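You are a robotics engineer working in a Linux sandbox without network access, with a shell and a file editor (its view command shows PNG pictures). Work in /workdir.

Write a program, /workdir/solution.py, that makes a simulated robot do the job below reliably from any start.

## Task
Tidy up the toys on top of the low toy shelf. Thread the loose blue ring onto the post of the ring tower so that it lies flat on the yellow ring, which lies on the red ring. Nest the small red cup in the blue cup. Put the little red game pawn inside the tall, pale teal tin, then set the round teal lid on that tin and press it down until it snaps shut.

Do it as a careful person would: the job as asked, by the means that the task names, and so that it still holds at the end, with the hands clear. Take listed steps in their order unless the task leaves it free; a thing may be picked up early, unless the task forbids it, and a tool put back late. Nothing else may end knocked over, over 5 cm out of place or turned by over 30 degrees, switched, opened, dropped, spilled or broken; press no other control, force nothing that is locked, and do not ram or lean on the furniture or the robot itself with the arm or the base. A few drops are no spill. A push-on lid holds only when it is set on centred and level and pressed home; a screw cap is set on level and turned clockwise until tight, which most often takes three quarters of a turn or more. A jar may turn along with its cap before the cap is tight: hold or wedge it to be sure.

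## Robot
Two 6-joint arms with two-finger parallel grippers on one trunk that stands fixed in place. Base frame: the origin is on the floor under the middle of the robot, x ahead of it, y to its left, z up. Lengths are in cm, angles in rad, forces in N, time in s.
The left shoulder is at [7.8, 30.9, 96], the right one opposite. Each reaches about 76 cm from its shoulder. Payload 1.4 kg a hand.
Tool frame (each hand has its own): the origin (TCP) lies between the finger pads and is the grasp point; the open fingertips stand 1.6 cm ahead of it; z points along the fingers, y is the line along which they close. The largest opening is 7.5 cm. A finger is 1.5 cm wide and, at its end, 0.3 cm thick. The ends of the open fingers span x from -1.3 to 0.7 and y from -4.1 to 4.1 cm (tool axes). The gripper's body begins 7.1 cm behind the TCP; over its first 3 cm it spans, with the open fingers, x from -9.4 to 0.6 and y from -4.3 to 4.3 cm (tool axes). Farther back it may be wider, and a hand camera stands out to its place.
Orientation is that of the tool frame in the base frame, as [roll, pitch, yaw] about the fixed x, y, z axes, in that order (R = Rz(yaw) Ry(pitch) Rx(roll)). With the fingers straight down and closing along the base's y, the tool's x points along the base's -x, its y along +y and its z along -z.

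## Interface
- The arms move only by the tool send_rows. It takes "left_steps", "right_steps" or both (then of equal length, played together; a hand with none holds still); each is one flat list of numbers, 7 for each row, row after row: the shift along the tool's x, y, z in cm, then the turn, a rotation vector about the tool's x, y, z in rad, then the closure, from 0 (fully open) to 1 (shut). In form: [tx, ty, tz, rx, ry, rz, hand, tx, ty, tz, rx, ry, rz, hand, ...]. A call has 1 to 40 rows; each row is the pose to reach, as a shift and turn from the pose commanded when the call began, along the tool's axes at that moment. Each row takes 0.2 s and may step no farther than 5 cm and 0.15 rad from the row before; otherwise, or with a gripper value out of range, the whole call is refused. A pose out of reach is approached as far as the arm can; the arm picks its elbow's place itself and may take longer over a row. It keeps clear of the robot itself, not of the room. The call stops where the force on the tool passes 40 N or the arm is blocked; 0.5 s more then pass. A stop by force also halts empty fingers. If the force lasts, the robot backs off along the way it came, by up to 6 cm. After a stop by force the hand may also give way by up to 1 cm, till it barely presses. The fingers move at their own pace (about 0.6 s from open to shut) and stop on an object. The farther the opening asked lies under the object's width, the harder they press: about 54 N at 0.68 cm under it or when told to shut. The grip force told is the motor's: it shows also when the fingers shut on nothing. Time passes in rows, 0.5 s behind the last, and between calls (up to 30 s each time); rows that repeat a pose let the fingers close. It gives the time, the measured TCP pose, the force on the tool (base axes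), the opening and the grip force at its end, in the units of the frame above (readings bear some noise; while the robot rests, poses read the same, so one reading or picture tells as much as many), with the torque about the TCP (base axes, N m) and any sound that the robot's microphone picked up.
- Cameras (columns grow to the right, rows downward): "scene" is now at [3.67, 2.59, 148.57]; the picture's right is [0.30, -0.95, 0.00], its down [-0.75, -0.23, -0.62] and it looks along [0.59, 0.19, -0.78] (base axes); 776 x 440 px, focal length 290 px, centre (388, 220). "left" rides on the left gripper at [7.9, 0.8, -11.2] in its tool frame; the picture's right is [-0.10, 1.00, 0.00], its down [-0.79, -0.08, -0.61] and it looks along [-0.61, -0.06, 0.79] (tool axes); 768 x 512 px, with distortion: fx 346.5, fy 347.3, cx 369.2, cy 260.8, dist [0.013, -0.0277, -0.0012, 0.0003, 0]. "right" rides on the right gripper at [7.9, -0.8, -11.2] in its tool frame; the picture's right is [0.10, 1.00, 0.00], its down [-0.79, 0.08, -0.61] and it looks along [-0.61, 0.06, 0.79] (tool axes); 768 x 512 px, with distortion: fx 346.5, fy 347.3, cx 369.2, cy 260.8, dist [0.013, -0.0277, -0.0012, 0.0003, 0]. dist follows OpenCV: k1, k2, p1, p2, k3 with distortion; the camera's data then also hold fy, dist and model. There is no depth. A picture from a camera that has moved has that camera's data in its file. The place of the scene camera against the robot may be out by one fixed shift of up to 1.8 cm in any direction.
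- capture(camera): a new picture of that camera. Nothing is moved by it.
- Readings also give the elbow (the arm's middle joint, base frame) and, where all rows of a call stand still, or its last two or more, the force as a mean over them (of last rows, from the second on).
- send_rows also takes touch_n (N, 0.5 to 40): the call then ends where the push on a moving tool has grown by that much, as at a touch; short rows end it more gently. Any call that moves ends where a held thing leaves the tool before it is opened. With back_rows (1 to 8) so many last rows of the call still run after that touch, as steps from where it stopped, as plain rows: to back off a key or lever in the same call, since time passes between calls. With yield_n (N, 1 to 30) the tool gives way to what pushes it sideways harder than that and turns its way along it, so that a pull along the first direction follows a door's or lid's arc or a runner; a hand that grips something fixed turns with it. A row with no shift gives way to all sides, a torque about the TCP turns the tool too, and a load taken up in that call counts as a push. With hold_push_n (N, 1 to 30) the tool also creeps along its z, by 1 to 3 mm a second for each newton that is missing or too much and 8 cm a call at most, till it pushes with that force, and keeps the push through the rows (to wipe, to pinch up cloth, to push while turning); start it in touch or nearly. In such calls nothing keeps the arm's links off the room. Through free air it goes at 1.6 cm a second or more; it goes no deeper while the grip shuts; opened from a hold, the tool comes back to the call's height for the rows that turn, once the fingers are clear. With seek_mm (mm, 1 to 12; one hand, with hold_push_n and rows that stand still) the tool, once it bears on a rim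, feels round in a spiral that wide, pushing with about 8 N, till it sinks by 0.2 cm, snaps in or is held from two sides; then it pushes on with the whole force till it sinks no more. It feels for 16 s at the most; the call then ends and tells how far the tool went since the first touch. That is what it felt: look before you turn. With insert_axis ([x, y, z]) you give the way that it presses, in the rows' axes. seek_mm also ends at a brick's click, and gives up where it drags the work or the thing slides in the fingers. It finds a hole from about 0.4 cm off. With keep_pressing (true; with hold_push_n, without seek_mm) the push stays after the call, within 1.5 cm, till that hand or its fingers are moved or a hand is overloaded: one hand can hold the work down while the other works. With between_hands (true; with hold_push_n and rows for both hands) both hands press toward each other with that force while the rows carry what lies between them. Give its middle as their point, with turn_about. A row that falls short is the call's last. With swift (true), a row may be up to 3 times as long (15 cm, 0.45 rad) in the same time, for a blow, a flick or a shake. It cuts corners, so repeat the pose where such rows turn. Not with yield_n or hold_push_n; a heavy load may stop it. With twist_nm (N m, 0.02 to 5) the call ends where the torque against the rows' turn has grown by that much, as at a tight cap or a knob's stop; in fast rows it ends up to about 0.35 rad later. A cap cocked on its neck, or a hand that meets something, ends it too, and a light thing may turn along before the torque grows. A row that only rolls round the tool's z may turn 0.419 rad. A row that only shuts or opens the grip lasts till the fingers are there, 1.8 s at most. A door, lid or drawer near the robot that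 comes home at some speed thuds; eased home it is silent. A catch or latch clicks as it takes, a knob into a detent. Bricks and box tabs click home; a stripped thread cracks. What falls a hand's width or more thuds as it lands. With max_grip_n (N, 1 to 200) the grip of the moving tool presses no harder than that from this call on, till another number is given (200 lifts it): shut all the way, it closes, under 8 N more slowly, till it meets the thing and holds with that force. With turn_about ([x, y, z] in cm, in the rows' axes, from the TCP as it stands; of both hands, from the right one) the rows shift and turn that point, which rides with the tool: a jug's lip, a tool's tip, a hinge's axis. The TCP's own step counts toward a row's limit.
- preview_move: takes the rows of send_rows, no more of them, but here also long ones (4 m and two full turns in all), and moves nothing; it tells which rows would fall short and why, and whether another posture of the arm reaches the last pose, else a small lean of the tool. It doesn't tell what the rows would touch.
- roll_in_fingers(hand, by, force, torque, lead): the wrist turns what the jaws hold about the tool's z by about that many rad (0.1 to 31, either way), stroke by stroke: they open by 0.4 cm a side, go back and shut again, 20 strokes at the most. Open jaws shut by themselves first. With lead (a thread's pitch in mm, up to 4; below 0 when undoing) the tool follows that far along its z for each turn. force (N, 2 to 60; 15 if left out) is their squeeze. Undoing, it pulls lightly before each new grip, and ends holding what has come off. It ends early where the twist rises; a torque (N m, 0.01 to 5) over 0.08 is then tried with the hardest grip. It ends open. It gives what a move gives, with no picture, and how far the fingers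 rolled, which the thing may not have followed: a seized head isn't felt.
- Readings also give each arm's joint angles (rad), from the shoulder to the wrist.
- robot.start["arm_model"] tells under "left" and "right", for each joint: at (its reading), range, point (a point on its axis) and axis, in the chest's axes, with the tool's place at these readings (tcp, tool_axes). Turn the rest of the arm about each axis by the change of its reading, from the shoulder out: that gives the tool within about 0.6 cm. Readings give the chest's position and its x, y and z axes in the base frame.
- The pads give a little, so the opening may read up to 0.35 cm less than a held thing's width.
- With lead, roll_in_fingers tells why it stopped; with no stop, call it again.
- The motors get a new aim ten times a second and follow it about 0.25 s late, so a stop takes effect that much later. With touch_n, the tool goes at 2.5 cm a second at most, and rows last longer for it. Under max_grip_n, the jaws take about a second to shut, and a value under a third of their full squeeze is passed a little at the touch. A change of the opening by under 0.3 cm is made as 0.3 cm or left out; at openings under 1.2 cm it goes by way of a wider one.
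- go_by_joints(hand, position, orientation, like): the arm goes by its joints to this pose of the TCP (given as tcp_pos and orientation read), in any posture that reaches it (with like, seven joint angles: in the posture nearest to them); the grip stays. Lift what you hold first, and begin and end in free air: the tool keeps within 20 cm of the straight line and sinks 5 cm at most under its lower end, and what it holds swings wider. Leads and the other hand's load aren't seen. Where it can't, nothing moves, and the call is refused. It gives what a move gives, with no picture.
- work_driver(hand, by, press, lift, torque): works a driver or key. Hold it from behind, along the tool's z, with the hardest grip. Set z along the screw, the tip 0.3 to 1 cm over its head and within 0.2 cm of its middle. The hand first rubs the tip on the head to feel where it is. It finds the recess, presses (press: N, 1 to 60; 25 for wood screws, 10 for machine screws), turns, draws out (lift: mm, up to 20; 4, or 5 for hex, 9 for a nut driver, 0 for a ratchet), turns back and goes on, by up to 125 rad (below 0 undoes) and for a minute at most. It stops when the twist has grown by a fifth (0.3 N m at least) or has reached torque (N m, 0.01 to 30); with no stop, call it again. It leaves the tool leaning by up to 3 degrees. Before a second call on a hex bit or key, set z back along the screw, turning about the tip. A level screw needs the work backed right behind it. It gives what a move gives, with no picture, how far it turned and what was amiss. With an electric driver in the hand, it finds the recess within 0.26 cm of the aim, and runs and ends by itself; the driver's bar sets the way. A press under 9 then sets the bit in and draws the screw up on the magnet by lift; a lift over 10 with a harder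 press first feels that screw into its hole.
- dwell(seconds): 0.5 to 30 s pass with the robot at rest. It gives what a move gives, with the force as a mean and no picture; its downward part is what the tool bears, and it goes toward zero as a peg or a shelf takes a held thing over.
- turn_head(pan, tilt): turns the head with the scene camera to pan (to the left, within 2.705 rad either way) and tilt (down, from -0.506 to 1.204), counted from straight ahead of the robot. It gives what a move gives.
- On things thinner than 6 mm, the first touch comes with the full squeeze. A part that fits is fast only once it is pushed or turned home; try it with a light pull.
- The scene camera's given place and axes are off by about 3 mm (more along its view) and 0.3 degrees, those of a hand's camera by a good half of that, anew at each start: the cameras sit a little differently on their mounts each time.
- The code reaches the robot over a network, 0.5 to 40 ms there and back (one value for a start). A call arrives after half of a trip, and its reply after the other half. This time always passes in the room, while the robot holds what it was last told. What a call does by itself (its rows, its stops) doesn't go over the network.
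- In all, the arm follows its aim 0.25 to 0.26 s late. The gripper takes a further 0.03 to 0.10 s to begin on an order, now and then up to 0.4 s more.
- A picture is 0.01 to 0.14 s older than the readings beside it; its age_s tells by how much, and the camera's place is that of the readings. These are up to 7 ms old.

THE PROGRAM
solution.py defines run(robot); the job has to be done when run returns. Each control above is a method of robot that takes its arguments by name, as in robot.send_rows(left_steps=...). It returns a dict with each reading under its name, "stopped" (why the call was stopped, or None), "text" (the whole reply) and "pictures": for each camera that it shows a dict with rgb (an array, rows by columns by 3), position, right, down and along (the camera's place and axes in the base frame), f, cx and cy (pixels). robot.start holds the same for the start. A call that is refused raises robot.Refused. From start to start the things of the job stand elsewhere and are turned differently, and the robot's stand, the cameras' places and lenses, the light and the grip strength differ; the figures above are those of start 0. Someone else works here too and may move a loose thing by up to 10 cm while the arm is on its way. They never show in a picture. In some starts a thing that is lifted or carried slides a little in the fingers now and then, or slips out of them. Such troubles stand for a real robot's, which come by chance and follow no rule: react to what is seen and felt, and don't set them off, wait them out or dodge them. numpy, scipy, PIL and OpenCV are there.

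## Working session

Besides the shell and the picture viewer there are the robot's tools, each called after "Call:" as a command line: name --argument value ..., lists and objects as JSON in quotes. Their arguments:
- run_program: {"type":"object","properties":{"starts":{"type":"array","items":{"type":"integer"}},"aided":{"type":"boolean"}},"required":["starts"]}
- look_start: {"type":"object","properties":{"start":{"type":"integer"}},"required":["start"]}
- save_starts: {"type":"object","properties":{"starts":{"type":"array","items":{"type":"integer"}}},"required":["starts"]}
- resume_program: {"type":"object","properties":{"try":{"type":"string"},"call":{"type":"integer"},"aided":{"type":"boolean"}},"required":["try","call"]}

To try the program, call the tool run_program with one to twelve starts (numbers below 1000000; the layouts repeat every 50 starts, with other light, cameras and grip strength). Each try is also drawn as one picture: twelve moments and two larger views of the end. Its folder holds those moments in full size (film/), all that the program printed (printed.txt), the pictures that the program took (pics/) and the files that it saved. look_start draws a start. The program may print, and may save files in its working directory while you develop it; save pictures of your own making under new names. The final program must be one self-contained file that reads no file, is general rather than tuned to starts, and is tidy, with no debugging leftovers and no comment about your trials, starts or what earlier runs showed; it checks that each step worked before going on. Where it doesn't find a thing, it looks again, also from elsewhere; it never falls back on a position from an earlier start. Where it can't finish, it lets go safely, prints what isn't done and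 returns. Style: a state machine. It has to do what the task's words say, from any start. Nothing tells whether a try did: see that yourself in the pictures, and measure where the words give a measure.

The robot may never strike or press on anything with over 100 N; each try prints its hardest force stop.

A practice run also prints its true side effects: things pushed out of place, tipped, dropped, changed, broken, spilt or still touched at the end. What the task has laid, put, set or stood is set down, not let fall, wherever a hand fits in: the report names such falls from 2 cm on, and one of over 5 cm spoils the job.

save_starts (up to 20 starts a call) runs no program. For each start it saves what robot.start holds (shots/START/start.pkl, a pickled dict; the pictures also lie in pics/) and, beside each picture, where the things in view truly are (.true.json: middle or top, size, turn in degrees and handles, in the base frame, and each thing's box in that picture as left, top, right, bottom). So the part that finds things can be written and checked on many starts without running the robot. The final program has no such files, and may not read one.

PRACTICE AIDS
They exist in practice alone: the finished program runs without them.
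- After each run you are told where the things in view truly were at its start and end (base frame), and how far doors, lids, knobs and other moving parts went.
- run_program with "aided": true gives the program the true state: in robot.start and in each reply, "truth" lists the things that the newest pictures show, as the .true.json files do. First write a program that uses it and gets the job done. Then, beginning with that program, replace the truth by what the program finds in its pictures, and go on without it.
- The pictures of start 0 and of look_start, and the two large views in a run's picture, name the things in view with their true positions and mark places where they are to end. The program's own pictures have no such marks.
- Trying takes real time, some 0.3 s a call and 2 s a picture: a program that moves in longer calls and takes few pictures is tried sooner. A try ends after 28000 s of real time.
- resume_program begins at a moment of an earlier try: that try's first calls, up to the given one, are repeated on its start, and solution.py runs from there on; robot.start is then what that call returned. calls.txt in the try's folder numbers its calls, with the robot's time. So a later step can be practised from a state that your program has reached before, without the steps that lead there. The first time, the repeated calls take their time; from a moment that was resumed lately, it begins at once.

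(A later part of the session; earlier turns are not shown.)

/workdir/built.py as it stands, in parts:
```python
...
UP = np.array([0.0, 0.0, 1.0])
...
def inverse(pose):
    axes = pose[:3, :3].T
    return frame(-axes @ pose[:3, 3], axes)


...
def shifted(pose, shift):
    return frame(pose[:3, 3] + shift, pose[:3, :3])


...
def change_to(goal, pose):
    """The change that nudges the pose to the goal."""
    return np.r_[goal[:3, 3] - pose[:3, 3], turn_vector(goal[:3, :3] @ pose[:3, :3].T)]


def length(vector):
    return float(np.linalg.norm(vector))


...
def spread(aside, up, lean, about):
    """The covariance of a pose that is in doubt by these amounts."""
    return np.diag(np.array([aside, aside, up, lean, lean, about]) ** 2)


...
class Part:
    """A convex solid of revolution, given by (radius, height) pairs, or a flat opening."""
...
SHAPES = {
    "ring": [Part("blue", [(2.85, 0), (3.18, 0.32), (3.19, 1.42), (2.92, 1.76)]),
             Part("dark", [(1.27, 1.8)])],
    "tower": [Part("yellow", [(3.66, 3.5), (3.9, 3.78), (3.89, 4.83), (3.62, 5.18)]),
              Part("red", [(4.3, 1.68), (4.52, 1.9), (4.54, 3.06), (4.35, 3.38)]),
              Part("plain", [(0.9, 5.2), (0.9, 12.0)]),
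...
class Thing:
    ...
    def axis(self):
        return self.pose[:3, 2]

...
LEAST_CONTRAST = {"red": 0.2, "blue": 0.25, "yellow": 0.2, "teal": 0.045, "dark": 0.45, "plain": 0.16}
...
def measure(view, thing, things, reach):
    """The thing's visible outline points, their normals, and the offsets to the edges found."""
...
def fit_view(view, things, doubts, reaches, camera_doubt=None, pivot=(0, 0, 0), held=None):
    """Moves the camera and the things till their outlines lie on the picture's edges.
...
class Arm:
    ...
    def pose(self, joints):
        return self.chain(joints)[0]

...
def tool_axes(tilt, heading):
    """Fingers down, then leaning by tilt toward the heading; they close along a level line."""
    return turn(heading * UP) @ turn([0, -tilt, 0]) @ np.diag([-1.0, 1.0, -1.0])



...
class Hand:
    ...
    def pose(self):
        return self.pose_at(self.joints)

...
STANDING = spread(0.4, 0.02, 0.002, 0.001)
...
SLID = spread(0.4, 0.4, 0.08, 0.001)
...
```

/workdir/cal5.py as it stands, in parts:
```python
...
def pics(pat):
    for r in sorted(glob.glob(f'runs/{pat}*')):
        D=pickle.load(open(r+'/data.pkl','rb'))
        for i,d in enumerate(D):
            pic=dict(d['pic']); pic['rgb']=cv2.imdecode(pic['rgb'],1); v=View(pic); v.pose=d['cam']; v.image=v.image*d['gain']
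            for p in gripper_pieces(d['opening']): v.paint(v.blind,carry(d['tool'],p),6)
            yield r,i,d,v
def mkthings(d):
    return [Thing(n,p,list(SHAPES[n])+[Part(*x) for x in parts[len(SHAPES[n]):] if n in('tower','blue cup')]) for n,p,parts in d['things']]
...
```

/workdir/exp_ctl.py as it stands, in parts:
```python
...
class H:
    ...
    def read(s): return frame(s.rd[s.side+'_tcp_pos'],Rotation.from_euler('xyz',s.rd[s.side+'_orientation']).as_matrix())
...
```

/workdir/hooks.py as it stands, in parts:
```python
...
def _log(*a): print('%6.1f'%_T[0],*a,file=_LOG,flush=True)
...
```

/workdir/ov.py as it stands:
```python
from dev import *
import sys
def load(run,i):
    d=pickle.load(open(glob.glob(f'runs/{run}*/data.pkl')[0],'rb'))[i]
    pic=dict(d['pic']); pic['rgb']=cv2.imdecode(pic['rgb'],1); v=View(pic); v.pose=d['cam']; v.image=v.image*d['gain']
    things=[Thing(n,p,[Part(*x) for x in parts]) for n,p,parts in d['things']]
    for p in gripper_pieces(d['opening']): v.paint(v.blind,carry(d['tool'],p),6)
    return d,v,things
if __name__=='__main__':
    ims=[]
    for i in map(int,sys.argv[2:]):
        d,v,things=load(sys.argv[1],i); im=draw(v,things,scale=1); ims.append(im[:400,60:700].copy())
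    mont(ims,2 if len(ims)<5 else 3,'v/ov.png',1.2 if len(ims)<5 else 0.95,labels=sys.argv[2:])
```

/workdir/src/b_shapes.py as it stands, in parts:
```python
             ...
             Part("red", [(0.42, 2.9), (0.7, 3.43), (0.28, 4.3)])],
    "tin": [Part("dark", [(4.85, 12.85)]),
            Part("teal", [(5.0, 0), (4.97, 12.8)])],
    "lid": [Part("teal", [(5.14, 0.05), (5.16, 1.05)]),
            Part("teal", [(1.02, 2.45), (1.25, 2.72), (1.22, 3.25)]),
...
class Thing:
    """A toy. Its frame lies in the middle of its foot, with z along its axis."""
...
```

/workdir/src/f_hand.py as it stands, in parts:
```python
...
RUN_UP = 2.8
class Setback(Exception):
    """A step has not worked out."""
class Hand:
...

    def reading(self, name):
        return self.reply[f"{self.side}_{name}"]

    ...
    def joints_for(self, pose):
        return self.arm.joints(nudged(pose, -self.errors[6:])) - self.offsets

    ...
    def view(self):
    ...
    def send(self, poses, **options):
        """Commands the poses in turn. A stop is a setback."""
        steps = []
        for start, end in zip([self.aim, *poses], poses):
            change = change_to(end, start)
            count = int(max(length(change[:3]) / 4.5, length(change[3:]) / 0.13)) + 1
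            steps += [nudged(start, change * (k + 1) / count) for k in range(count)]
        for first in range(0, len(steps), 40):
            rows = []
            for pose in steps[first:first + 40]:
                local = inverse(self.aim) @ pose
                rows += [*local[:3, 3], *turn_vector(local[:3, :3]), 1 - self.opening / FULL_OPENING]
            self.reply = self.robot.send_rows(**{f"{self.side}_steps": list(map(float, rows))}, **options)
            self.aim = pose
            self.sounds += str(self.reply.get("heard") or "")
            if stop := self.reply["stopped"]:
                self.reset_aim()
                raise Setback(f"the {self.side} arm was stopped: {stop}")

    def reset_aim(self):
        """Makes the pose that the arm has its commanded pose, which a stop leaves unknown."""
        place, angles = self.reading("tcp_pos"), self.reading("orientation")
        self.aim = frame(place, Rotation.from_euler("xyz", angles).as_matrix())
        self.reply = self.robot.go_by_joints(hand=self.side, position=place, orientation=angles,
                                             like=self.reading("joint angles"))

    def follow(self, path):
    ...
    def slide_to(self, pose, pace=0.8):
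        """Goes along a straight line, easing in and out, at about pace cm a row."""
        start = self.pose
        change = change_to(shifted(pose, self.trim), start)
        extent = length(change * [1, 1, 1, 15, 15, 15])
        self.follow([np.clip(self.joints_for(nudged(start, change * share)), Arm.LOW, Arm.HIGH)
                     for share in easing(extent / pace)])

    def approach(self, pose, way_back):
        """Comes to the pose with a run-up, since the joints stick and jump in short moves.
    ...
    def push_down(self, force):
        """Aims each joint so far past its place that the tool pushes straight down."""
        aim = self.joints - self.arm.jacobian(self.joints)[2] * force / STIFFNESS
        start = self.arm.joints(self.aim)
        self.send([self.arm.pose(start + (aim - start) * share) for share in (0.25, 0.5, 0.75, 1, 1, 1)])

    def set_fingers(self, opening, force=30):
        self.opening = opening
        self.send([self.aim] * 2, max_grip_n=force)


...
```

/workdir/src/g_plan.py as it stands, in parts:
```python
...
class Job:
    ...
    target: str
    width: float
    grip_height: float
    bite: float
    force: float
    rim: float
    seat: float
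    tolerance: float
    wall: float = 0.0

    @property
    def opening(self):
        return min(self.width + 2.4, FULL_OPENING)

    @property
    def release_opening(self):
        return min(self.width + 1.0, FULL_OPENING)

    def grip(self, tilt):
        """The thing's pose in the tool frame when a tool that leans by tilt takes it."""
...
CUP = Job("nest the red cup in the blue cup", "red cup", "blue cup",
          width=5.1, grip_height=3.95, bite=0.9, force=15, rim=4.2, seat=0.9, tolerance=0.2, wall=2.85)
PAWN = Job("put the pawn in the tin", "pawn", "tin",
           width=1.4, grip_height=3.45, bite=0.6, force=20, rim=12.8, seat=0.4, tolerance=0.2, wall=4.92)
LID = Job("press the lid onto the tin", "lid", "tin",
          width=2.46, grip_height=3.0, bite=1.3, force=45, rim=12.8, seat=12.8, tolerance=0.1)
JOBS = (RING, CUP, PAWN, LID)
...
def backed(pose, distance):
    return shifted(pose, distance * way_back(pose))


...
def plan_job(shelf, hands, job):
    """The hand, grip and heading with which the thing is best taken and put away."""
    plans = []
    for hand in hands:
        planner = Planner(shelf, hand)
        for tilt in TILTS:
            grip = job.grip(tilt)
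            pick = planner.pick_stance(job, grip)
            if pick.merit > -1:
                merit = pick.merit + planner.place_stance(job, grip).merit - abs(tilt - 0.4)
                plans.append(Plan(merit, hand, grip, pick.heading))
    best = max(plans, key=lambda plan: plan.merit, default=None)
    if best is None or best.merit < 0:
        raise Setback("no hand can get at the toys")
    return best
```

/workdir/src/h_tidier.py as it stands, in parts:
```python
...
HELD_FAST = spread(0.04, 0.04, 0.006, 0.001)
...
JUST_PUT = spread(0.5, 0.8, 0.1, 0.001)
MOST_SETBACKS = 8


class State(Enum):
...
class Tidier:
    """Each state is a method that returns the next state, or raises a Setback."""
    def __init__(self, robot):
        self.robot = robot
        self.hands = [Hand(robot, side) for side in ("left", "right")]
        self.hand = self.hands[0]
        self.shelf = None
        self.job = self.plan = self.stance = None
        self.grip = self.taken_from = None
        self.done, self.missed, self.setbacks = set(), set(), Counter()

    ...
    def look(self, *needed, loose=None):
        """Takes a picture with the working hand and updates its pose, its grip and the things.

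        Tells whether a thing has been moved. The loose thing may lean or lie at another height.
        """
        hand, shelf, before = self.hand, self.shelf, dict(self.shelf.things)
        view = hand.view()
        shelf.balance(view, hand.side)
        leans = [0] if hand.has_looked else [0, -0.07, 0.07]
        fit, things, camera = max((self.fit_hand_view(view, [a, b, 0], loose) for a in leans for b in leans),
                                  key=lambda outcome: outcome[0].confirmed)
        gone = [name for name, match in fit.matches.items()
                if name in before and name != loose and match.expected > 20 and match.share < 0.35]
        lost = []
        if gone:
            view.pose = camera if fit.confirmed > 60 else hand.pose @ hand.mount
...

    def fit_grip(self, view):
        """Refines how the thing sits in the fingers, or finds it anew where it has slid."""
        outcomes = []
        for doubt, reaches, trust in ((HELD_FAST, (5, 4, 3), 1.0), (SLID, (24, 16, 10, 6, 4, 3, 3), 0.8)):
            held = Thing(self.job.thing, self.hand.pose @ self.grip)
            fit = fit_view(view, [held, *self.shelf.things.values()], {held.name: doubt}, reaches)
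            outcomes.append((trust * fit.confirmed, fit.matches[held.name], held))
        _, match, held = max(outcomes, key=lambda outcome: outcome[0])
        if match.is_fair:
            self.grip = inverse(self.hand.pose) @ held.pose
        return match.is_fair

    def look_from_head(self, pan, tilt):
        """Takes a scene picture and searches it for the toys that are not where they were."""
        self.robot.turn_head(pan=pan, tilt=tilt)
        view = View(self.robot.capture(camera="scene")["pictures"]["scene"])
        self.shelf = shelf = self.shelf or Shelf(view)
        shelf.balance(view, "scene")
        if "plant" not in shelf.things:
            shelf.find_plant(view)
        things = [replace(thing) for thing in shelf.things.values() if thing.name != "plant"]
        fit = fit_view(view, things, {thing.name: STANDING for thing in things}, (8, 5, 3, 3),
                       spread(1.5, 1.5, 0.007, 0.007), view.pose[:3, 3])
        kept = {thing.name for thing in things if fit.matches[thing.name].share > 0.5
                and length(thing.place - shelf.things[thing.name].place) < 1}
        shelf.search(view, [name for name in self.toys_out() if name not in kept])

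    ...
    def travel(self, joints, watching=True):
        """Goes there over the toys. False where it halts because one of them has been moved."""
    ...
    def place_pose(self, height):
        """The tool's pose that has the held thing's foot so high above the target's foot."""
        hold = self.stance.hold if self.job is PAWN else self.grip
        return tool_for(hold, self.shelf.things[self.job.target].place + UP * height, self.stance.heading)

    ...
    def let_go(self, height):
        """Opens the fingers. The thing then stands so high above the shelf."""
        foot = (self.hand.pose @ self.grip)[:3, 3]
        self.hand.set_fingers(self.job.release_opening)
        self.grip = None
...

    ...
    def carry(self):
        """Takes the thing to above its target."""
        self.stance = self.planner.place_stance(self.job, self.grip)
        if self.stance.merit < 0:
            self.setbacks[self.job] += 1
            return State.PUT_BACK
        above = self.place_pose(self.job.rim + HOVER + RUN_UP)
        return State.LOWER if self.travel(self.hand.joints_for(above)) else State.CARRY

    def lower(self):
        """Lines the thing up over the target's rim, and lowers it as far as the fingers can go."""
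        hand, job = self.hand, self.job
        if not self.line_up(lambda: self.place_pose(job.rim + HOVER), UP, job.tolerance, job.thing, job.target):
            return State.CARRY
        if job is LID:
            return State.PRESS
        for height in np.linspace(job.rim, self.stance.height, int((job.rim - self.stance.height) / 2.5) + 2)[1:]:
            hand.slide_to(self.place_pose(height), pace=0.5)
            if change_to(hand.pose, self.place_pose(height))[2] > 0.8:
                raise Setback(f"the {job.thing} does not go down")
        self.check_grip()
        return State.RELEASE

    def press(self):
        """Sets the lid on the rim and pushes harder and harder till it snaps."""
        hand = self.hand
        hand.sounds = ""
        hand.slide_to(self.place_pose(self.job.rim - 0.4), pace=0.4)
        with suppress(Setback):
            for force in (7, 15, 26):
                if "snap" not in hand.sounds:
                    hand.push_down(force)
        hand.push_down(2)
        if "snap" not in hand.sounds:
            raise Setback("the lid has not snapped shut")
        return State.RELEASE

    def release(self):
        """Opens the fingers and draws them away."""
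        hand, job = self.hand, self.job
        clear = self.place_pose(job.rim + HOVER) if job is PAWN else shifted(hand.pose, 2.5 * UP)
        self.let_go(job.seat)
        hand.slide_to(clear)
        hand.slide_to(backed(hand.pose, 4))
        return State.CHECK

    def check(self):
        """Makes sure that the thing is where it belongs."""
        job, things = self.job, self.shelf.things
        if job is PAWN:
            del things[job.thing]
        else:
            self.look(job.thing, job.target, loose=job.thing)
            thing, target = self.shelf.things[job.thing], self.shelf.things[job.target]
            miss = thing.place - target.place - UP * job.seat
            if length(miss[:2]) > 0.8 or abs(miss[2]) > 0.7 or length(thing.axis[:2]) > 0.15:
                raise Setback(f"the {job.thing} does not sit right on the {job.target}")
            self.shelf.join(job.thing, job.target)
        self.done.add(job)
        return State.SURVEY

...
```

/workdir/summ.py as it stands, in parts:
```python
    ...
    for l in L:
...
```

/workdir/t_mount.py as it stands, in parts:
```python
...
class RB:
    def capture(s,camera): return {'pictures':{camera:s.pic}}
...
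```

```bash
cd /workdir; cat > t_held.py <<'E'
from cal5 import *
import built
np.set_printoptions(precision=2,suppress=True,linewidth=200)
P=[(r,i,d,v) for pat in sys.argv[1].split(',') for r,i,d,v in pics(pat) if d['job']=='lid' and d['held'] and 'tin' in d['truth'] and 13.4<d['truth']['lid'][2]-d['truth']['tin'][2]<16.5 and length((d['truth']['lid']-d['truth']['tin'])[:2])<1.5 and d['truth']['tin'][2]<70.1]
print(len(P))
def ev(tag,fn):
    E={}
    for r,i,d,v in P:
        things=mkthings(d); held=things.pop(); cam=v.pose.copy(); T=d['truth']
        if not [t for t in things if t.name=='tin']: continue
        fit=fit_view(v,things+[held],{t.name:STANDING for t in things},(6,4,3,3),spread(.2,.2,.005,.005),d['tool'][:3,3],held)
        m=fn(v,things,held); tin=[t for t in things if t.name=='tin'][0]
        e=held.place-tin.place-(T['lid']-T['tin'])[:3]+held.axis*[1.7,1.7,0]; h=v.pose[:2,2]/length(v.pose[:2,2]); v.pose=cam
        E.setdefault(r,[]).append([e[:2]@h,e[1]*h[0]-e[0]*h[1],e[2]-.09*T['lid'][3],np.degrees(length(held.axis[:2]))-T['lid'][3],m.share])
    M=np.array([np.mean(e,0) for e in E.values()]); S=np.mean([np.std(e,0) for e in E.values()],0)
    print('%-14s'%tag,'mean',M.mean(0),'between',M.std(0),'within',S,'along',M[:,0])
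def base(v,things,held): return fit_view(v,things+[held],{'lid':SLID},(8,5,4,3,3)).matches['lid']
if __name__=='__main__':
  ev('base',base)
  for thr in (0.16,0.1,0.06):
    for reach in ((4,3,3),(3,2,2)):
        def plain(v,things,held):
            base(v,things,held); keep=held.parts; held.parts=[Part(p.look and 'plain',p.profile) for p in keep]; LEAST_CONTRAST['plain']=thr
            m=fit_view(v,things+[held],{'lid':SLID},reach).matches['lid']; LEAST_CONTRAST['plain']=0.16; return m
        ev('plain %.2f %d'%(thr,reach[0]),plain)
E
python t_held.py 013,014,015
```

```text
122
base           mean [ 0.18 -0.03 -0.01 -0.32  0.67] between [0.08 0.04 0.04 0.45 0.14] within [0.07 0.04 0.05 0.54 0.05] along [0.22 0.31 0.29 0.2  0.22 0.02 0.16 0.09 0.15 0.18 0.14 0.16]
plain 0.16 4   mean [ 0.17 -0.03  0.01 -0.2   0.87] between [0.07 0.04 0.04 0.5  0.05] within [0.05 0.04 0.05 0.43 0.04] along [0.21 0.28 0.26 0.16 0.19 0.03 0.15 0.12 0.13 0.16 0.14 0.24]
plain 0.16 3   mean [ 0.17 -0.03  0.01 -0.19  0.86] between [0.07 0.04 0.04 0.51 0.06] within [0.06 0.04 0.05 0.46 0.05] along [0.22 0.3  0.27 0.17 0.2  0.03 0.15 0.11 0.14 0.16 0.14 0.21]
plain 0.10 4   mean [ 0.18 -0.03  0.01 -0.2   0.9 ] between [0.07 0.04 0.04 0.52 0.04] within [0.05 0.04 0.05 0.41 0.04] along [0.21 0.29 0.27 0.16 0.19 0.03 0.15 0.12 0.13 0.16 0.14 0.24]
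plain 0.10 3   mean [ 0.18 -0.03  0.01 -0.18  0.89] between [0.07 0.04 0.04 0.5  0.05] within [0.06 0.04 0.05 0.46 0.05] along [0.22 0.3  0.27 0.17 0.2  0.03 0.15 0.12 0.14 0.16 0.14 0.21]
plain 0.06 4   mean [ 0.18 -0.03  0.01 -0.21  0.91] between [0.07 0.04 0.04 0.52 0.03] within [0.05 0.04 0.05 0.41 0.04] along [0.21 0.3  0.27 0.16 0.19 0.03 0.15 0.12 0.13 0.16 0.14 0.24]
plain 0.06 3   mean [ 0.18 -0.03  0.01 -0.19  0.9 ] between [0.07 0.04 0.04 0.51 0.04] within [0.06 0.04 0.05 0.45 0.04] along [0.22 0.3  0.27 0.17 0.2  0.03 0.15 0.12 0.14 0.17 0.14 0.2 ]
```

```bash
cd /workdir; cat > t_held2.py <<'E'
from t_held import *
def plain(v,things,held):
    base(v,things,held); held.parts=[Part(p.look and 'plain',p.profile) for p in held.parts]
    return fit_view(v,things+[held],{'lid':SLID},(4,3,3)).matches['lid']
for r,z,R in ((4.85,12.85,5.0),(4.9,12.85,5.0),(4.9,12.8,5.0),(4.92,12.8,5.0),(4.89,12.85,5.03)):
    SHAPES['tin']=[Part('dark',[(r,z)]),Part('teal',[(R,0),(R-.03,12.8)])]; ev('%s %s %s'%(r,z,R),plain)
E
python t_held2.py 013,014,015
```

```text
122
4.85 12.85 5.0 mean [ 0.17 -0.03  0.01 -0.2   0.87] between [0.07 0.04 0.04 0.5  0.05] within [0.05 0.04 0.05 0.43 0.04] along [0.21 0.28 0.26 0.16 0.19 0.03 0.15 0.12 0.13 0.16 0.14 0.24]
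4.9 12.85 5.0  mean [ 0.11 -0.04  0.02 -0.22  0.87] between [0.06 0.04 0.05 0.49 0.05] within [0.06 0.04 0.06 0.41 0.04] along [ 0.13  0.22  0.19  0.11  0.11 -0.    0.13 -0.01  0.1   0.11  0.11  0.14]
4.9 12.8 5.0   mean [ 0.1  -0.04 -0.01 -0.23  0.87] between [0.06 0.04 0.05 0.49 0.05] within [0.06 0.04 0.06 0.42 0.04] along [ 0.12  0.21  0.18  0.1   0.11 -0.02  0.12 -0.02  0.09  0.11  0.1   0.12]
4.92 12.8 5.0  mean [ 0.07 -0.04 -0.   -0.23  0.87] between [0.06 0.04 0.06 0.48 0.05] within [0.07 0.04 0.07 0.41 0.04] along [ 0.07  0.17  0.15  0.08  0.06 -0.03  0.11 -0.07  0.07  0.08  0.09  0.07]
4.89 12.85 5.03 mean [ 0.09 -0.03  0.05 -0.19  0.87] between [0.06 0.04 0.04 0.51 0.05] within [0.05 0.04 0.05 0.42 0.04] along [ 0.12  0.19  0.17  0.09  0.1  -0.03  0.08  0.02  0.05  0.07  0.07  0.15]
```

```bash
cd /workdir; f(){ awk -v a=$2 -v b=$3 '$1>=a && $1<=b' runs/$1/log.txt | sed 's/  */ /g' | cut -c1-150; }; awk '/plan red/{f=1} /plan pawn/{f=0} f' runs/013_start3/log.txt | awk '/CARRY -> /{f=1} f' | sed 's/  */ /g' | cut -c1-150; echo; f 013_start8 139 143.6; echo; f 013_start12 147 151
```

```text
 118.2 CARRY -> State.LOWER
 118.2 stance merit 3.8 head -41 height 1.6
 120.0 slide miss [-0.07 -0.05 -0.15] [-0.1 0.1 -0.2] F [1.3, 0.4, 2.1] w 5.09
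 120.0 look 24 left d [ 0.04 0.18 -0.07] [ 0. -0. -0.] tin:51/86 pawn:33/34 lid:15/17 blue cup:54/57 red cup:76/78
 120.0 rel [0.02 0.15 4.96] lean [-0.2 0.3] grip [3.06 0.01 2.96] true [0.1 0. 4.9 0. ]
 121.8 slide miss [ 0.04 0.1 -0.11] [ 0.2 0.1 -0.1] F [-1.3, 2.7, 1.9] w 5.09
 123.3 slide miss [-0.06 0.27 -0.25] [ 0.4 0.4 -0.1] F [-2.4, 3.1, 1.9] w 5.09
 123.3 LOWER -> State.RELEASE
 124.4 fingers (6.1,) 6.08 0.1
 126.1 slide miss [-0.05 0.08 -0.05] [-0.1 0.1 0.1] F [2.8, -3.0, -3.2] w 6.08
 128.2 slide miss [ 0.07 0.07 -0.03] [0.1 0.1 0.1] F [2.9, -3.0, -2.0] w 6.08
 128.2 RELEASE -> State.CHECK
 128.2 look 25 left d [-0.06 -0.09 0.04] [ 0.1 0.2 -0. ] tin:50/77 pawn:7/8 lid:43/49 blue cup:39/44 red cup:39/43
 128.2 rel [-0.07 0.09 1.3 ] lean [ 0.2 -0. ] grip [6.67 0.01 8.32] true [0. 0. 1.2 2. ]
 128.2 CHECK -> State.SURVEY
 129.8 swing left [49.04 -7.98 87.36] miss [-0.01 -0.05 -0.07] w 6.08
 137.4 swing left [ 22.32 40.47 104.36] miss [-0.19 -0.1 0.17] w 6.08
 138.4 head {'plant': [55.2, 56.4, 70.0], 'tin': [62.7, -5.0, 70.0], 'tower': [57.3, 22.4, 70.0], 'pawn': [42.3, -9.4, 70.0], 'lid': [60.4, -21.8, 70.
 138.4 SURVEY -> State.CHOOSE
 138.4 CHOOSE -> State.REACH

 139.8 swing right [ 37.56 -25.08 87.56] miss [ 0. 0.16 -0.19] w 3.7
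 139.8 look 23 right d [ 0.24 0.11 -0.28] [ 0.1 0.1 -0.2] tower:91/109 tin:61/76 pawn:36/39 lid:50/58 blue cup:71/98
 139.8 rel [-19.73 -21.57 -0.01] lean [0. 0.] grip [ 5.02 -0.28 16.61] true [-19.8 -21.5 0. 0. ]
 141.4 swing right [ 37.75 -25.06 80.75] miss [-0.05 -0.08 -0.22] w 3.7
 141.4 look 24 right d [ 0.07 0.09 -0.18] [-0. 0.2 0.1] tower:52/66 tin:40/50 pawn:44/52 lid:33/37 blue cup:77/97
 141.4 rel [-19.74 -21.41 -0.01] lean [0. 0.] grip [ 2.5 -0.21 10.38] true [-19.8 -21.5 0. 0. ]
 143.5 slide miss [-0.23 -0. -0.33] [-0.2 0.4 0. ] F [0.5, 0.7, 1.7] w 3.7
 143.5 look 25 right d [ 0.08 0.04 -0.13] [0. 0.1 0.1] tower:34/42 tin:37/43 pawn:0/60 lid:33/38 blue cup:82/101
 143.5 rel [-19.65 -21.25 -0.01] lean [0. 0.] grip [ 1.31 -0.06 6.64] true [-18.7 -26.4 0. 0. ]
 143.5 REACH -> the pawn does not show where it should be

 148.2 fingers (0, 20) 1.3 19.7
 150.3 slide miss [-0.11 0.13 -0.18] [0.2 0.2 0. ] F [3.5, -3.2, -2.9] w 1.3
 150.3 look 27 left d [0.01 0.03 0.01] [-0. 0. 0.1] tin:33/38 lid:54/58 pawn:48/51
 150.3 rel [-19.49 -12.1 3.55] lean [ 1.6 -1.5] grip [1.58 0.01 4.07] true [-19.6 -12.1 3.6 0. ]
 150.3 GRASP -> State.CARRY
 150.3 CARRY -> State.PUT_BACK
 150.3 stance merit -0.2 head -14 height 6.6
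```

```bash
cd /workdir; python - <<'E'
p='src/b_shapes.py'; s=open(p).read()
s=s.replace('''[Part("dark", [(4.85, 12.85)]),
            Part("teal", [(5.0, 0), (4.97, 12.8)])]''','''[Part("dark", [(4.9, 12.82)]),
            Part("teal", [(5.02, 0), (5.0, 12.8)])]''').replace("[(5.14, 0.05), (5.16, 1.05)]","[(5.12, 0.05), (5.14, 1.05)]")
open(p,'w').write(s)

p='src/f_hand.py'; s=open(p).read()
s=s.replace('''            self.reply = self.robot.send_rows(**{f"{self.side}_steps": list(map(float, rows))}, **options)
            self.aim = pose
            self.sounds += str(self.reply.get("heard") or "")
''','''            self.take(self.robot.send_rows(**{f"{self.side}_steps": list(map(float, rows))}, **options))
            self.aim = pose
''')
s=s.replace('''        self.reply = self.robot.go_by_joints(hand=self.side, position=place, orientation=angles,
                                             like=self.reading("joint angles"))
''','''        self.take(self.robot.go_by_joints(hand=self.side, position=place, orientation=angles,
                                          like=self.reading("joint angles")))
''')
s=s.replace('''    def reading(self, name):''','''    def take(self, reply):
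        self.reply = reply
        self.sounds += str(reply.get("heard") or "")

    def reading(self, name):''')
open(p,'w').write(s)

p='src/h_tidier.py'; s=open(p).read()
a=s.index('    def fit_grip'); b=s.index('    def look_from_head')
s=s[:a]+'''    def fit_grip(self, view):
        """Refines how the thing sits in the fingers, or finds it anew where it has slid."""
        name, others = self.job.thing, self.shelf.things.values()
        kept, slid = (Thing(name, self.hand.pose @ self.grip) for _ in range(2))
        fit_view(view, [slid, *others], {name: SLID}, (24, 16, 10, 6, 4))
        outcomes = []
        for held, trust in ((kept, 1.0), (slid, 0.85)):
            held.parts = [replace(part, look=part.look and "plain") for part in held.parts]
            match = fit_view(view, [held, *others], {name: HELD_FAST}, (4, 3, 3)).matches[name]
            outcomes.append((trust * match.confirmed, match, held))
        _, match, held = max(outcomes, key=lambda outcome: outcome[0])
        if match.is_fair:
            self.grip = inverse(self.hand.pose) @ held.pose
        return match.is_fair

    def sees_into_tin(self):
        """Whether the last picture has the tin's dark opening where it belongs."""
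        tin, lid = self.shelf.things["tin"], Thing("lid", self.hand.pose @ self.grip)
        _, _, offsets = measure(self.view, replace(tin, parts=tin.parts[:1]), [lid], 6)
        return np.isfinite(offsets).sum() > 0.5 * len(offsets)

'''+s[b:]
s=s.replace('''        view = hand.view()
        shelf.balance''','''        view = self.view = hand.view()
        shelf.balance''')
s=s.replace("self.shelf = None\n","self.shelf = self.view = None\n",1)
s=s.replace('''        return State.LOWER if self.travel(self.hand.joints_for(above)) else State.CARRY
''','''        if not self.travel(self.hand.joints_for(above)):
            return State.CARRY
        return State.PRESS if self.job is LID else State.LOWER
''')
s=s.replace('''        if job is LID:
            return State.PRESS
''','')
a=s.index('    def press(self)'); b=s.index('    def release(self)')
s=s[:a]+'''    def press(self):
        """Sets the lid on the middle of the rim and pushes it home; failing that, a little beside it."""
        hand, job, has_pushed = self.hand, self.job, False
        forward = tool_axes(0, self.stance.heading) @ [-1, 0, 0]
        hand.sounds = ""
        for ahead in LID_SHIFTS:
            for _ in range(4):
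                seat = hand.pose
                hand.slide_to(self.place_pose(job.rim + RUN_UP))
                moved = self.look(job.thing)
                if has_pushed and not self.sees_into_tin():
                    hand.slide_to(seat, pace=0.4)
                    return State.RELEASE
                if moved:
                    return State.CARRY
                goal = shifted(self.place_pose(job.rim - 0.2), ahead * forward)
                hand.approach(goal, UP)
                if length(change_to(goal, hand.pose)[:2]) < job.tolerance:
                    break
            self.push_home()
            if "snap" in hand.sounds:
                return State.RELEASE
            has_pushed = True
        raise Setback("the lid does not snap shut")

    def push_home(self):
        """Pushes harder and harder till the lid snaps or the arm can do no more, then eases off."""
        with suppress(Setback):
            for force in (6, 11, 15, 19, 23, 27):
                if "snap" not in self.hand.sounds:
                    self.hand.push_down(force)
        self.hand.push_down(2)

'''+s[b:]
s=s.replace('''MOST_SETBACKS = 8
''','''LID_SHIFTS = (0, 0.2, -0.2, 0, 0.35, -0.35)
MOST_SETBACKS = 8
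''')
s=s.replace("self.look(job.thing, job.target, loose=job.thing)","self.look(job.thing, loose=job.thing)")
open(p,'w').write(s)

p='src/g_plan.py'; s=open(p).read()
s=s.replace('''    wall: float = 0.0

''','''    wall: float = 0.0
    best_tilt: float = 0.4

''').replace("seat=12.8, tolerance=0.1)","seat=12.8, tolerance=0.1, best_tilt=0.55)").replace("abs(tilt - 0.4)","abs(tilt - job.best_tilt)")
open(p,'w').write(s)
p='hooks.py'; s=open(p).read()
s+='''
def _true(s,tag):
    s.robot.capture(camera=s.hand.side); j=s.job; d=_TRUTH[j.thing]-_TRUTH[j.target]; h=s.stance.heading; c,n=np.cos(h),np.sin(h)
    _log('    @',tag,'along %.2f across %.2f z %.1f tilt %.0f'%(d[0]*c+d[1]*n,-d[0]*n+d[1]*c,d[2],d[3]),'target',_TRUTH[j.target],s.hand.sounds)
_ph=Tidier.push_home
def _push_home(s):
    if _TRUTH: _true(s,'set')
    _ph(s)
Tidier.push_home=_push_home
'''
open(p,'w').write(s)
E
cat > e10.py <<'E'

JOBS=(CUP,LID)
_rel=Tidier.release
def _release(s):
    if s.job is not CUP: return _rel(s)
    h=s.hand; _true(s,'cup low')
    h.push_down(4); _true(s,'cup pushed 4'); h.push_down(1.5)
    top=s.place_pose(0.9+1.6)
    s.let_go(0.9); _true(s,'cup let go'); h.slide_to(shifted(h.pose,3*UP)); h.set_fingers(4.5); h.slide_to(top); h.push_down(3);h.push_down(7); _true(s,'cup tapped'); h.push_down(1)
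    h.slide_to(shifted(h.pose,3*UP)); h.slide_to(backed(h.pose,4)); _true(s,'cup left'); s.done.add(PAWN)
    return State.CHECK
Tidier.release=_release
E
./mk.sh hooks.py e10.py
```

```text
1499 solution.py
```

Call:
run_program --starts '[3,17,9,20,33,26]' --aided true

```text
start 3: the program ran to its end; ended at 146 s after 94 calls; force stops 0; side effects: none; picture: runs/016_start3/film.png
truly, at the start (base frame, cm): tower ring middle [45.7, 18.8, 70.9], turned -92.0 degrees; tower ring middle [55.8, 22.0, 74.3], turned -180.0 degrees; stacking cup middle [63.8, 6.1, 72.0], turned 57.0 degrees; stacking cup top [49.5, -9.9, 70.5], turned -129.0 degrees; game pawn middle [40.8, -9.5, 72.1], turned 77.0 degrees; tea caddy middle [61.3, -5.1, 76.4], turned -87.0 degrees; stacking cup middle [49.5, -9.9, 72.1], turned -129.0 degrees; tower ring middle [55.8, 22.0, 72.5], turned -180.0 degrees; ring tower middle [55.8, 22.0, 76.0], turned -180.0 degrees
truly, at the end (base frame, cm): tower ring middle [45.7, 18.8, 70.9], turned -92.0 degrees; tower ring middle [55.8, 22.0, 74.3], turned -180.0 degrees; stacking cup middle [49.6, -10.1, 73.2], turned 48.0 degrees; stacking cup top [49.5, -10.1, 70.5], turned -127.0 degrees; game pawn middle [40.8, -9.5, 72.1], turned 77.0 degrees; tea caddy middle [61.0, -5.3, 76.4], turned -87.0 degrees; leafy plant middle [50.3, 54.8, 85.2], turned 180.0 degrees
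Done: nest the red cup in the blue cup
Done: press the lid onto the tin

start 17: the program ran to its end; ended at 225 s after 134 calls; force stops 0; side effects: stacking cup n1 tipped; picture: runs/016_start17/film.png
truly, at the start (base frame, cm): tower ring middle [42.6, 11.9, 70.9], turned 165.0 degrees; tower ring middle [56.1, 27.0, 74.3], turned 180.0 degrees; stacking cup middle [56.9, 13.5, 72.0], turned 13.0 degrees; stacking cup top [44.1, -1.3, 70.5], turned -16.0 degrees; game pawn middle [41.6, -15.4, 72.1], turned -39.0 degrees; tea caddy middle [62.7, -0.4, 76.4], turned 3.0 degrees; stacking cup middle [44.1, -1.3, 72.1], turned -16.0 degrees; leafy plant middle [50.3, 59.8, 85.2], turned 180.0 degrees
truly, at the end (base frame, cm): tower ring middle [42.6, 11.9, 70.9], turned 165.0 degrees; tower ring middle [56.1, 27.0, 74.3], turned 180.0 degrees; stacking cup middle [55.3, 13.7, 72.3], turned 74.0 degrees; stacking cup top [44.1, -1.3, 70.5], turned -16.0 degrees; game pawn middle [41.6, -15.4, 72.1], turned -39.0 degrees; tea caddy middle [62.7, -0.4, 76.4], turned 3.0 degrees
CARRY: the left arm was stopped: stopped in row 6 (left hand): the held thing left the tool; the commanded pose is now the measured one
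REACH: the red cup does not show where it should be
REACH: the red cup does not show where it should be
REACH: the red cup does not show where it should be
REACH: the red cup does not show where it should be
REACH: the red cup does not show where it should be
REACH: the red cup does not show where it should be
REACH: the red cup does not show where it should be
NOT done: nest the red cup in the blue cup
NOT done: press the lid onto the tin

start 9: the program ran to its end; ended at 409 s after 239 calls; force stops 0; side effects: none; picture: runs/016_start9/film.png
truly, at the start (base frame, cm): tower ring middle [41.7, 14.2, 70.9], turned 56.0 degrees; tower ring middle [57.9, 27.0, 74.3], turned 180.0 degrees; stacking cup middle [63.9, 10.9, 72.0], turned -15.0 degrees; stacking cup top [48.9, 1.9, 70.5], turned -101.0 degrees; game pawn middle [39.7, -14.3, 72.1], turned 84.0 degrees; tea caddy middle [63.9, -3.0, 76.4], turned 180.0 degrees; leafy plant middle [50.3, 59.8, 85.2], turned 180.0 degrees; stacking cup middle [48.9, 1.9, 72.1], turned -101.0 degrees
truly, at the end (base frame, cm): tower ring middle [41.7, 14.2, 70.9], turned 56.0 degrees; tower ring middle [57.9, 27.0, 74.3], turned 180.0 degrees; stacking cup middle [49.4, 1.6, 72.9], turned -45.0 degrees; stacking cup top [49.4, 1.6, 70.5], turned -101.0 degrees; game pawn middle [39.7, -14.3, 72.1], turned 84.0 degrees; tea caddy middle [63.9, -3.0, 76.4], turned 180.0 degrees; leafy plant middle [50.3, 59.8, 85.2], turned 180.0 degrees
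Done: nest the red cup in the blue cup
NOT done: press the lid onto the tin

start 20: the program ran to its end; ended at 153 s after 101 calls; force stops 0; side effects: none; picture: runs/016_start20/film.png
truly, at the start (base frame, cm): tower ring middle [42.9, 8.7, 70.9], turned 167.0 degrees; tower ring middle [48.0, 19.9, 74.3], turned 180.0 degrees; stacking cup middle [58.5, 5.8, 72.0], turned 111.0 degrees; stacking cup top [39.2, -2.3, 70.5], turned 74.0 degrees; game pawn middle [39.9, -18.3, 72.1], turned 163.0 degrees; tea caddy middle [56.9, -11.0, 76.4], turned -15.0 degrees; leafy plant middle [45.3, 54.8, 85.2], turned 180.0 degrees; stacking cup middle [39.2, -2.3, 72.1], turned 74.0 degrees; tea caddy lid middle [51.0, -24.1, 71.7], turned 180.0 degrees; tower ring middle [48.0, 19.9, 72.5], turned 180.0 degrees; ring tower middle [48.0, 19.9, 76.0], turned 180.0 degrees
truly, at the end (base frame, cm): tower ring middle [42.9, 8.7, 70.9], turned 167.0 degrees; tower ring middle [48.0, 19.9, 74.3], turned 180.0 degrees; stacking cup middle [39.2, -2.3, 73.1], turned 67.0 degrees; stacking cup top [39.2, -2.3, 70.5], turned 74.0 degrees; game pawn middle [39.9, -18.3, 72.1], turned 163.0 degrees; tea caddy middle [56.9, -10.8, 76.4], turned -15.0 degrees; leafy plant middle [45.3, 54.8, 85.2], turned 180.0 degrees
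Done: nest the red cup in the blue cup
Done: press the lid onto the tin

start 33: the program ran to its end; ended at 233 s after 184 calls; force stops 0; side effects: none; picture: runs/016_start33/film.png
truly, at the start (base frame, cm): tower ring middle [46.6, 5.7, 70.9], turned 173.0 degrees; tower ring middle [58.0, 19.5, 74.3], turned 180.0 degrees; stacking cup middle [59.7, 3.8, 72.0], turned 87.0 degrees; stacking cup top [52.3, -5.3, 70.5], turned -118.0 degrees; game pawn middle [45.6, -21.6, 72.1], turned -46.0 degrees; tea caddy middle [66.8, -8.6, 76.4], turned -176.0 degrees; stacking cup middle [52.3, -5.3, 72.1], turned -118.0 degrees; leafy plant middle [55.3, 54.8, 85.2], turned 180.0 degrees; tea caddy lid middle [61.0, -24.5, 71.7], turned 180.0 degrees
truly, at the end (base frame, cm): tower ring middle [46.6, 5.7, 70.9], turned 173.0 degrees; tower ring middle [58.0, 19.5, 74.3], turned 180.0 degrees; stacking cup middle [51.6, -1.6, 72.9], turned 84.0 degrees; stacking cup top [51.7, -1.6, 70.5], turned -107.0 degrees; game pawn middle [45.6, -21.6, 72.1], turned -46.0 degrees; tea caddy middle [66.5, -8.1, 76.4], turned -176.0 degrees
CHECK: the red cup does not show where it should be
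CHOOSE: the red cup is not to be found
CHOOSE: the red cup is not to be found
CHOOSE: the red cup is not to be found
CHOOSE: the red cup is not to be found
CHOOSE: the red cup is not to be found
CHOOSE: the blue cup is not to be found
CHOOSE: the red cup is not to be found
CHECK: the tin does not show where it should be
NOT done: nest the red cup in the blue cup
Done: press the lid onto the tin

start 26: the program ran to its end; ended at 145 s after 94 calls; force stops 0; side effects: none; picture: runs/016_start26/film.png
truly, at the start (base frame, cm): tower ring middle [37.7, -0.7, 70.9], turned 40.0 degrees; tower ring middle [52.3, 22.0, 74.3], turned 180.0 degrees; stacking cup middle [55.6, 8.5, 72.0], turned -52.0 degrees; stacking cup top [48.2, -5.7, 70.5], turned 13.0 degrees; game pawn middle [36.6, -14.2, 72.1], turned -155.0 degrees; tea caddy middle [58.3, -8.0, 76.4], turned 180.0 degrees; stacking cup middle [48.2, -5.7, 72.1], turned 13.0 degrees; tea caddy lid middle [55.3, -22.0, 71.7], turned 180.0 degrees; tower ring middle [52.3, 22.0, 72.5], turned 180.0 degrees; ring tower middle [52.3, 22.0, 76.0], turned 180.0 degrees
truly, at the end (base frame, cm): tower ring middle [37.7, -0.7, 70.9], turned 40.0 degrees; tower ring middle [52.3, 22.0, 74.3], turned 180.0 degrees; stacking cup middle [48.3, -5.4, 72.9], turned -68.0 degrees; stacking cup top [48.3, -5.4, 70.5], turned 11.0 degrees; game pawn middle [36.6, -14.2, 72.1], turned -155.0 degrees; tea caddy middle [58.3, -8.0, 76.4], turned 180.0 degrees; leafy plant middle [45.3, 54.8, 85.2], turned 180.0 degrees
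Done: nest the red cup in the blue cup
Done: press the lid onto the tin
```

```bash
cd /workdir; python summ.py 016; grep "@" runs/016_*/log.txt | sed 's/  */ /g; s/runs.016_//; s/.log.txt//'
```

```text
016_start3 done 2 looks 24 [red l54] [lid r38] !132.1    'snap'} [lid r38] 
016_start9 done 1 looks 54 [red l46] [lid r46] ~112.9CARRY ~126.3PUT_B [lid r46] ~151.6CARRY ~165.2PUT_B [lid r46] ~190.7CARRY ~203.7PUT_B [lid r46] ~232.2CARRY ~245.7PUT_B [lid r46] ~270.6CARRY ~284.1PUT_B [lid r46] ~309.3CARRY ~322.5PUT_B [lid r46] ~347.8CARRY ~361.2PUT_B [lid r46] ~386.7CARRY ~400.1PUT_B [lid r46] 
016_start17 done 0 looks 36 [red l30] !53.0  stopped in row 6 (left hand): the held thing left the tool; the comm <53.7 CARRY -> the left arm was stopped: stopped in row 6 (left hand): the held thing left the t> [red l22] <76.5 REACH -> the red cup does not show where it should be> [red l22] <98.8 REACH -> the red cup does not show where it should be> [red l22] <121.4 REACH -> the red cup does not show where it should be> [red l22] <143.6 REACH -> the red cup does not show where it should be> [red l22] <166.2 REACH -> the red cup does not show where it should be> [red l22] <188.6 REACH -> the red cup does not show where it should be> [red l22] <214.7 REACH -> the red cup does not show where it should be> [red l22] 
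016_start20 done 2 looks 26 [red l38] [lid r38] !134.0    'snap'} [lid r38] 
016_start26 done 2 looks 23 [red l38] [lid r34] !131.0    'snap'} [lid r34] 
016_start33 done 1 looks 33 [red l30] <79.5 CHECK -> the red cup does not show where it should be> <93.6 CHOOSE -> the red cup is not to be found> [red l30] <98.0 CHOOSE -> the red cup is not to be found> [red l30] <102.3 CHOOSE -> the red cup is not to be found> [red l30] <106.7 CHOOSE -> the red cup is not to be found> [red l30] <111.0 CHOOSE -> the red cup is not to be found> [red l30] <115.3 CHOOSE -> the blue cup is not to be found> [red l30] <119.7 CHOOSE -> the red cup is not to be found> [red l30] [lid r46] !152.2    'snap'} <168.8 CHECK -> the tin does not show where it should be> [lid r42] !211.2  stopped in row 6 (right hand): the arm was blocked; the commanded po [lid r42] 
start20: 73.9 @ cup low along 0.00 across 0.00 z 1.3 tilt 1 target [39.2 -2.2 70. 0. ] 
start20: 75.7 @ cup pushed 4 along 0.00 across 0.00 z 1.3 tilt 1 target [39.2 -2.2 70. 0. ] 
start20: 78.6 @ cup let go along 0.00 across 0.00 z 1.1 tilt 1 target [39.2 -2.3 70. 0. ] 
start20: 86.8 @ cup tapped along -0.07 across 0.07 z 1.0 tilt 2 target [39.2 -2.3 70. 0. ] 
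start20: 92.5 @ cup left along 0.00 across 0.00 z 1.0 tilt 2 target [39.2 -2.3 70. 0. ] 
start20: 139.1 @ set along 0.00 across 0.00 z 12.8 tilt 0 target [ 56.9 -10.8 70. 0. ] snap
start26: 70.7 @ cup low along 0.08 across 0.06 z 1.8 tilt 1 target [48.2 -5.7 70. 0. ] 
start26: 72.4 @ cup pushed 4 along 0.00 across 0.00 z 1.3 tilt 1 target [48.1 -5.4 70. 0. ] 
start26: 75.2 @ cup let go along 0.00 across 0.00 z 0.9 tilt 0 target [48.2 -5.4 70. 0. ] 
start26: 83.2 @ cup tapped along 0.00 across 0.00 z 0.8 tilt 0 target [48.2 -5.4 70. 0. ] 
start26: 88.8 @ cup left along 0.00 across 0.00 z 0.8 tilt 0 target [48.3 -5.4 70. 0. ] 
start26: 125.9 @ set along 0.00 across 0.00 z 12.9 tilt 0 target [58.3 -8. 70. 0. ] 
start3: 71.4 @ cup low along 0.08 across 0.07 z 1.6 tilt 1 target [ 49.5 -10.1 70. 0. ] 
start3: 73.1 @ cup pushed 4 along 0.00 across 0.00 z 1.4 tilt 1 target [ 49.5 -10.1 70. 0. ] 
start3: 76.5 @ cup let go along 0.08 across 0.07 z 1.1 tilt 3 target [ 49.5 -10.1 70. 0. ] 
start3: 84.7 @ cup tapped along 0.08 across 0.07 z 1.0 tilt 3 target [ 49.5 -10.1 70. 0. ] 
start3: 90.4 @ cup left along 0.08 across 0.07 z 1.0 tilt 3 target [ 49.5 -10.1 70. 0. ] 
start3: 132.1 @ set along 0.00 across 0.00 z 12.8 tilt 0 target [61. -5.3 70. 0. ] snap
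start33: 61.4 @ cup low along -0.08 across -0.06 z 1.6 tilt 2 target [52.4 -5.3 70. 0. ] 
start33: 63.1 @ cup pushed 4 along -0.06 across 0.08 z 1.4 tilt 1 target [52.4 -5.3 70. 1. ] 
start33: 66.0 @ cup let go along -0.06 across 0.08 z 0.9 tilt 0 target [52.8 -4.9 70. 2. ] 
start33: 74.0 @ cup tapped along 0.00 across 0.00 z 0.8 tilt 1 target [51.7 -1.7 70. 0. ] 
start33: 79.5 @ cup left along -0.08 across -0.06 z 0.9 tilt 0 target [51.7 -1.6 70. 0. ] 
start33: 162.1 @ set along 0.00 across 0.00 z 12.8 tilt 0 target [66.6 -8.2 70. 0. ] snap
start33: 203.9 @ set along 0.13 across 0.06 z 12.8 tilt 0 target [66.2 -8.3 70. 1. ] 
start9: 67.6 @ cup low along 0.00 across 0.00 z 1.3 tilt 0 target [49.4 1.7 70. 0. ] 
start9: 69.3 @ cup pushed 4 along 0.00 across 0.00 z 1.2 tilt 0 target [49.4 1.7 70. 0. ] 
start9: 72.2 @ cup let go along 0.00 across 0.00 z 0.9 tilt 0 target [49.4 1.7 70. 0. ] 
start9: 80.8 @ cup tapped along 0.00 across 0.00 z 0.8 tilt 1 target [49.3 1.7 70. 1. ] 
start9: 86.6 @ cup left along 0.00 across 0.00 z 0.9 tilt 0 target [49.4 1.6 70. 0. ] 
```

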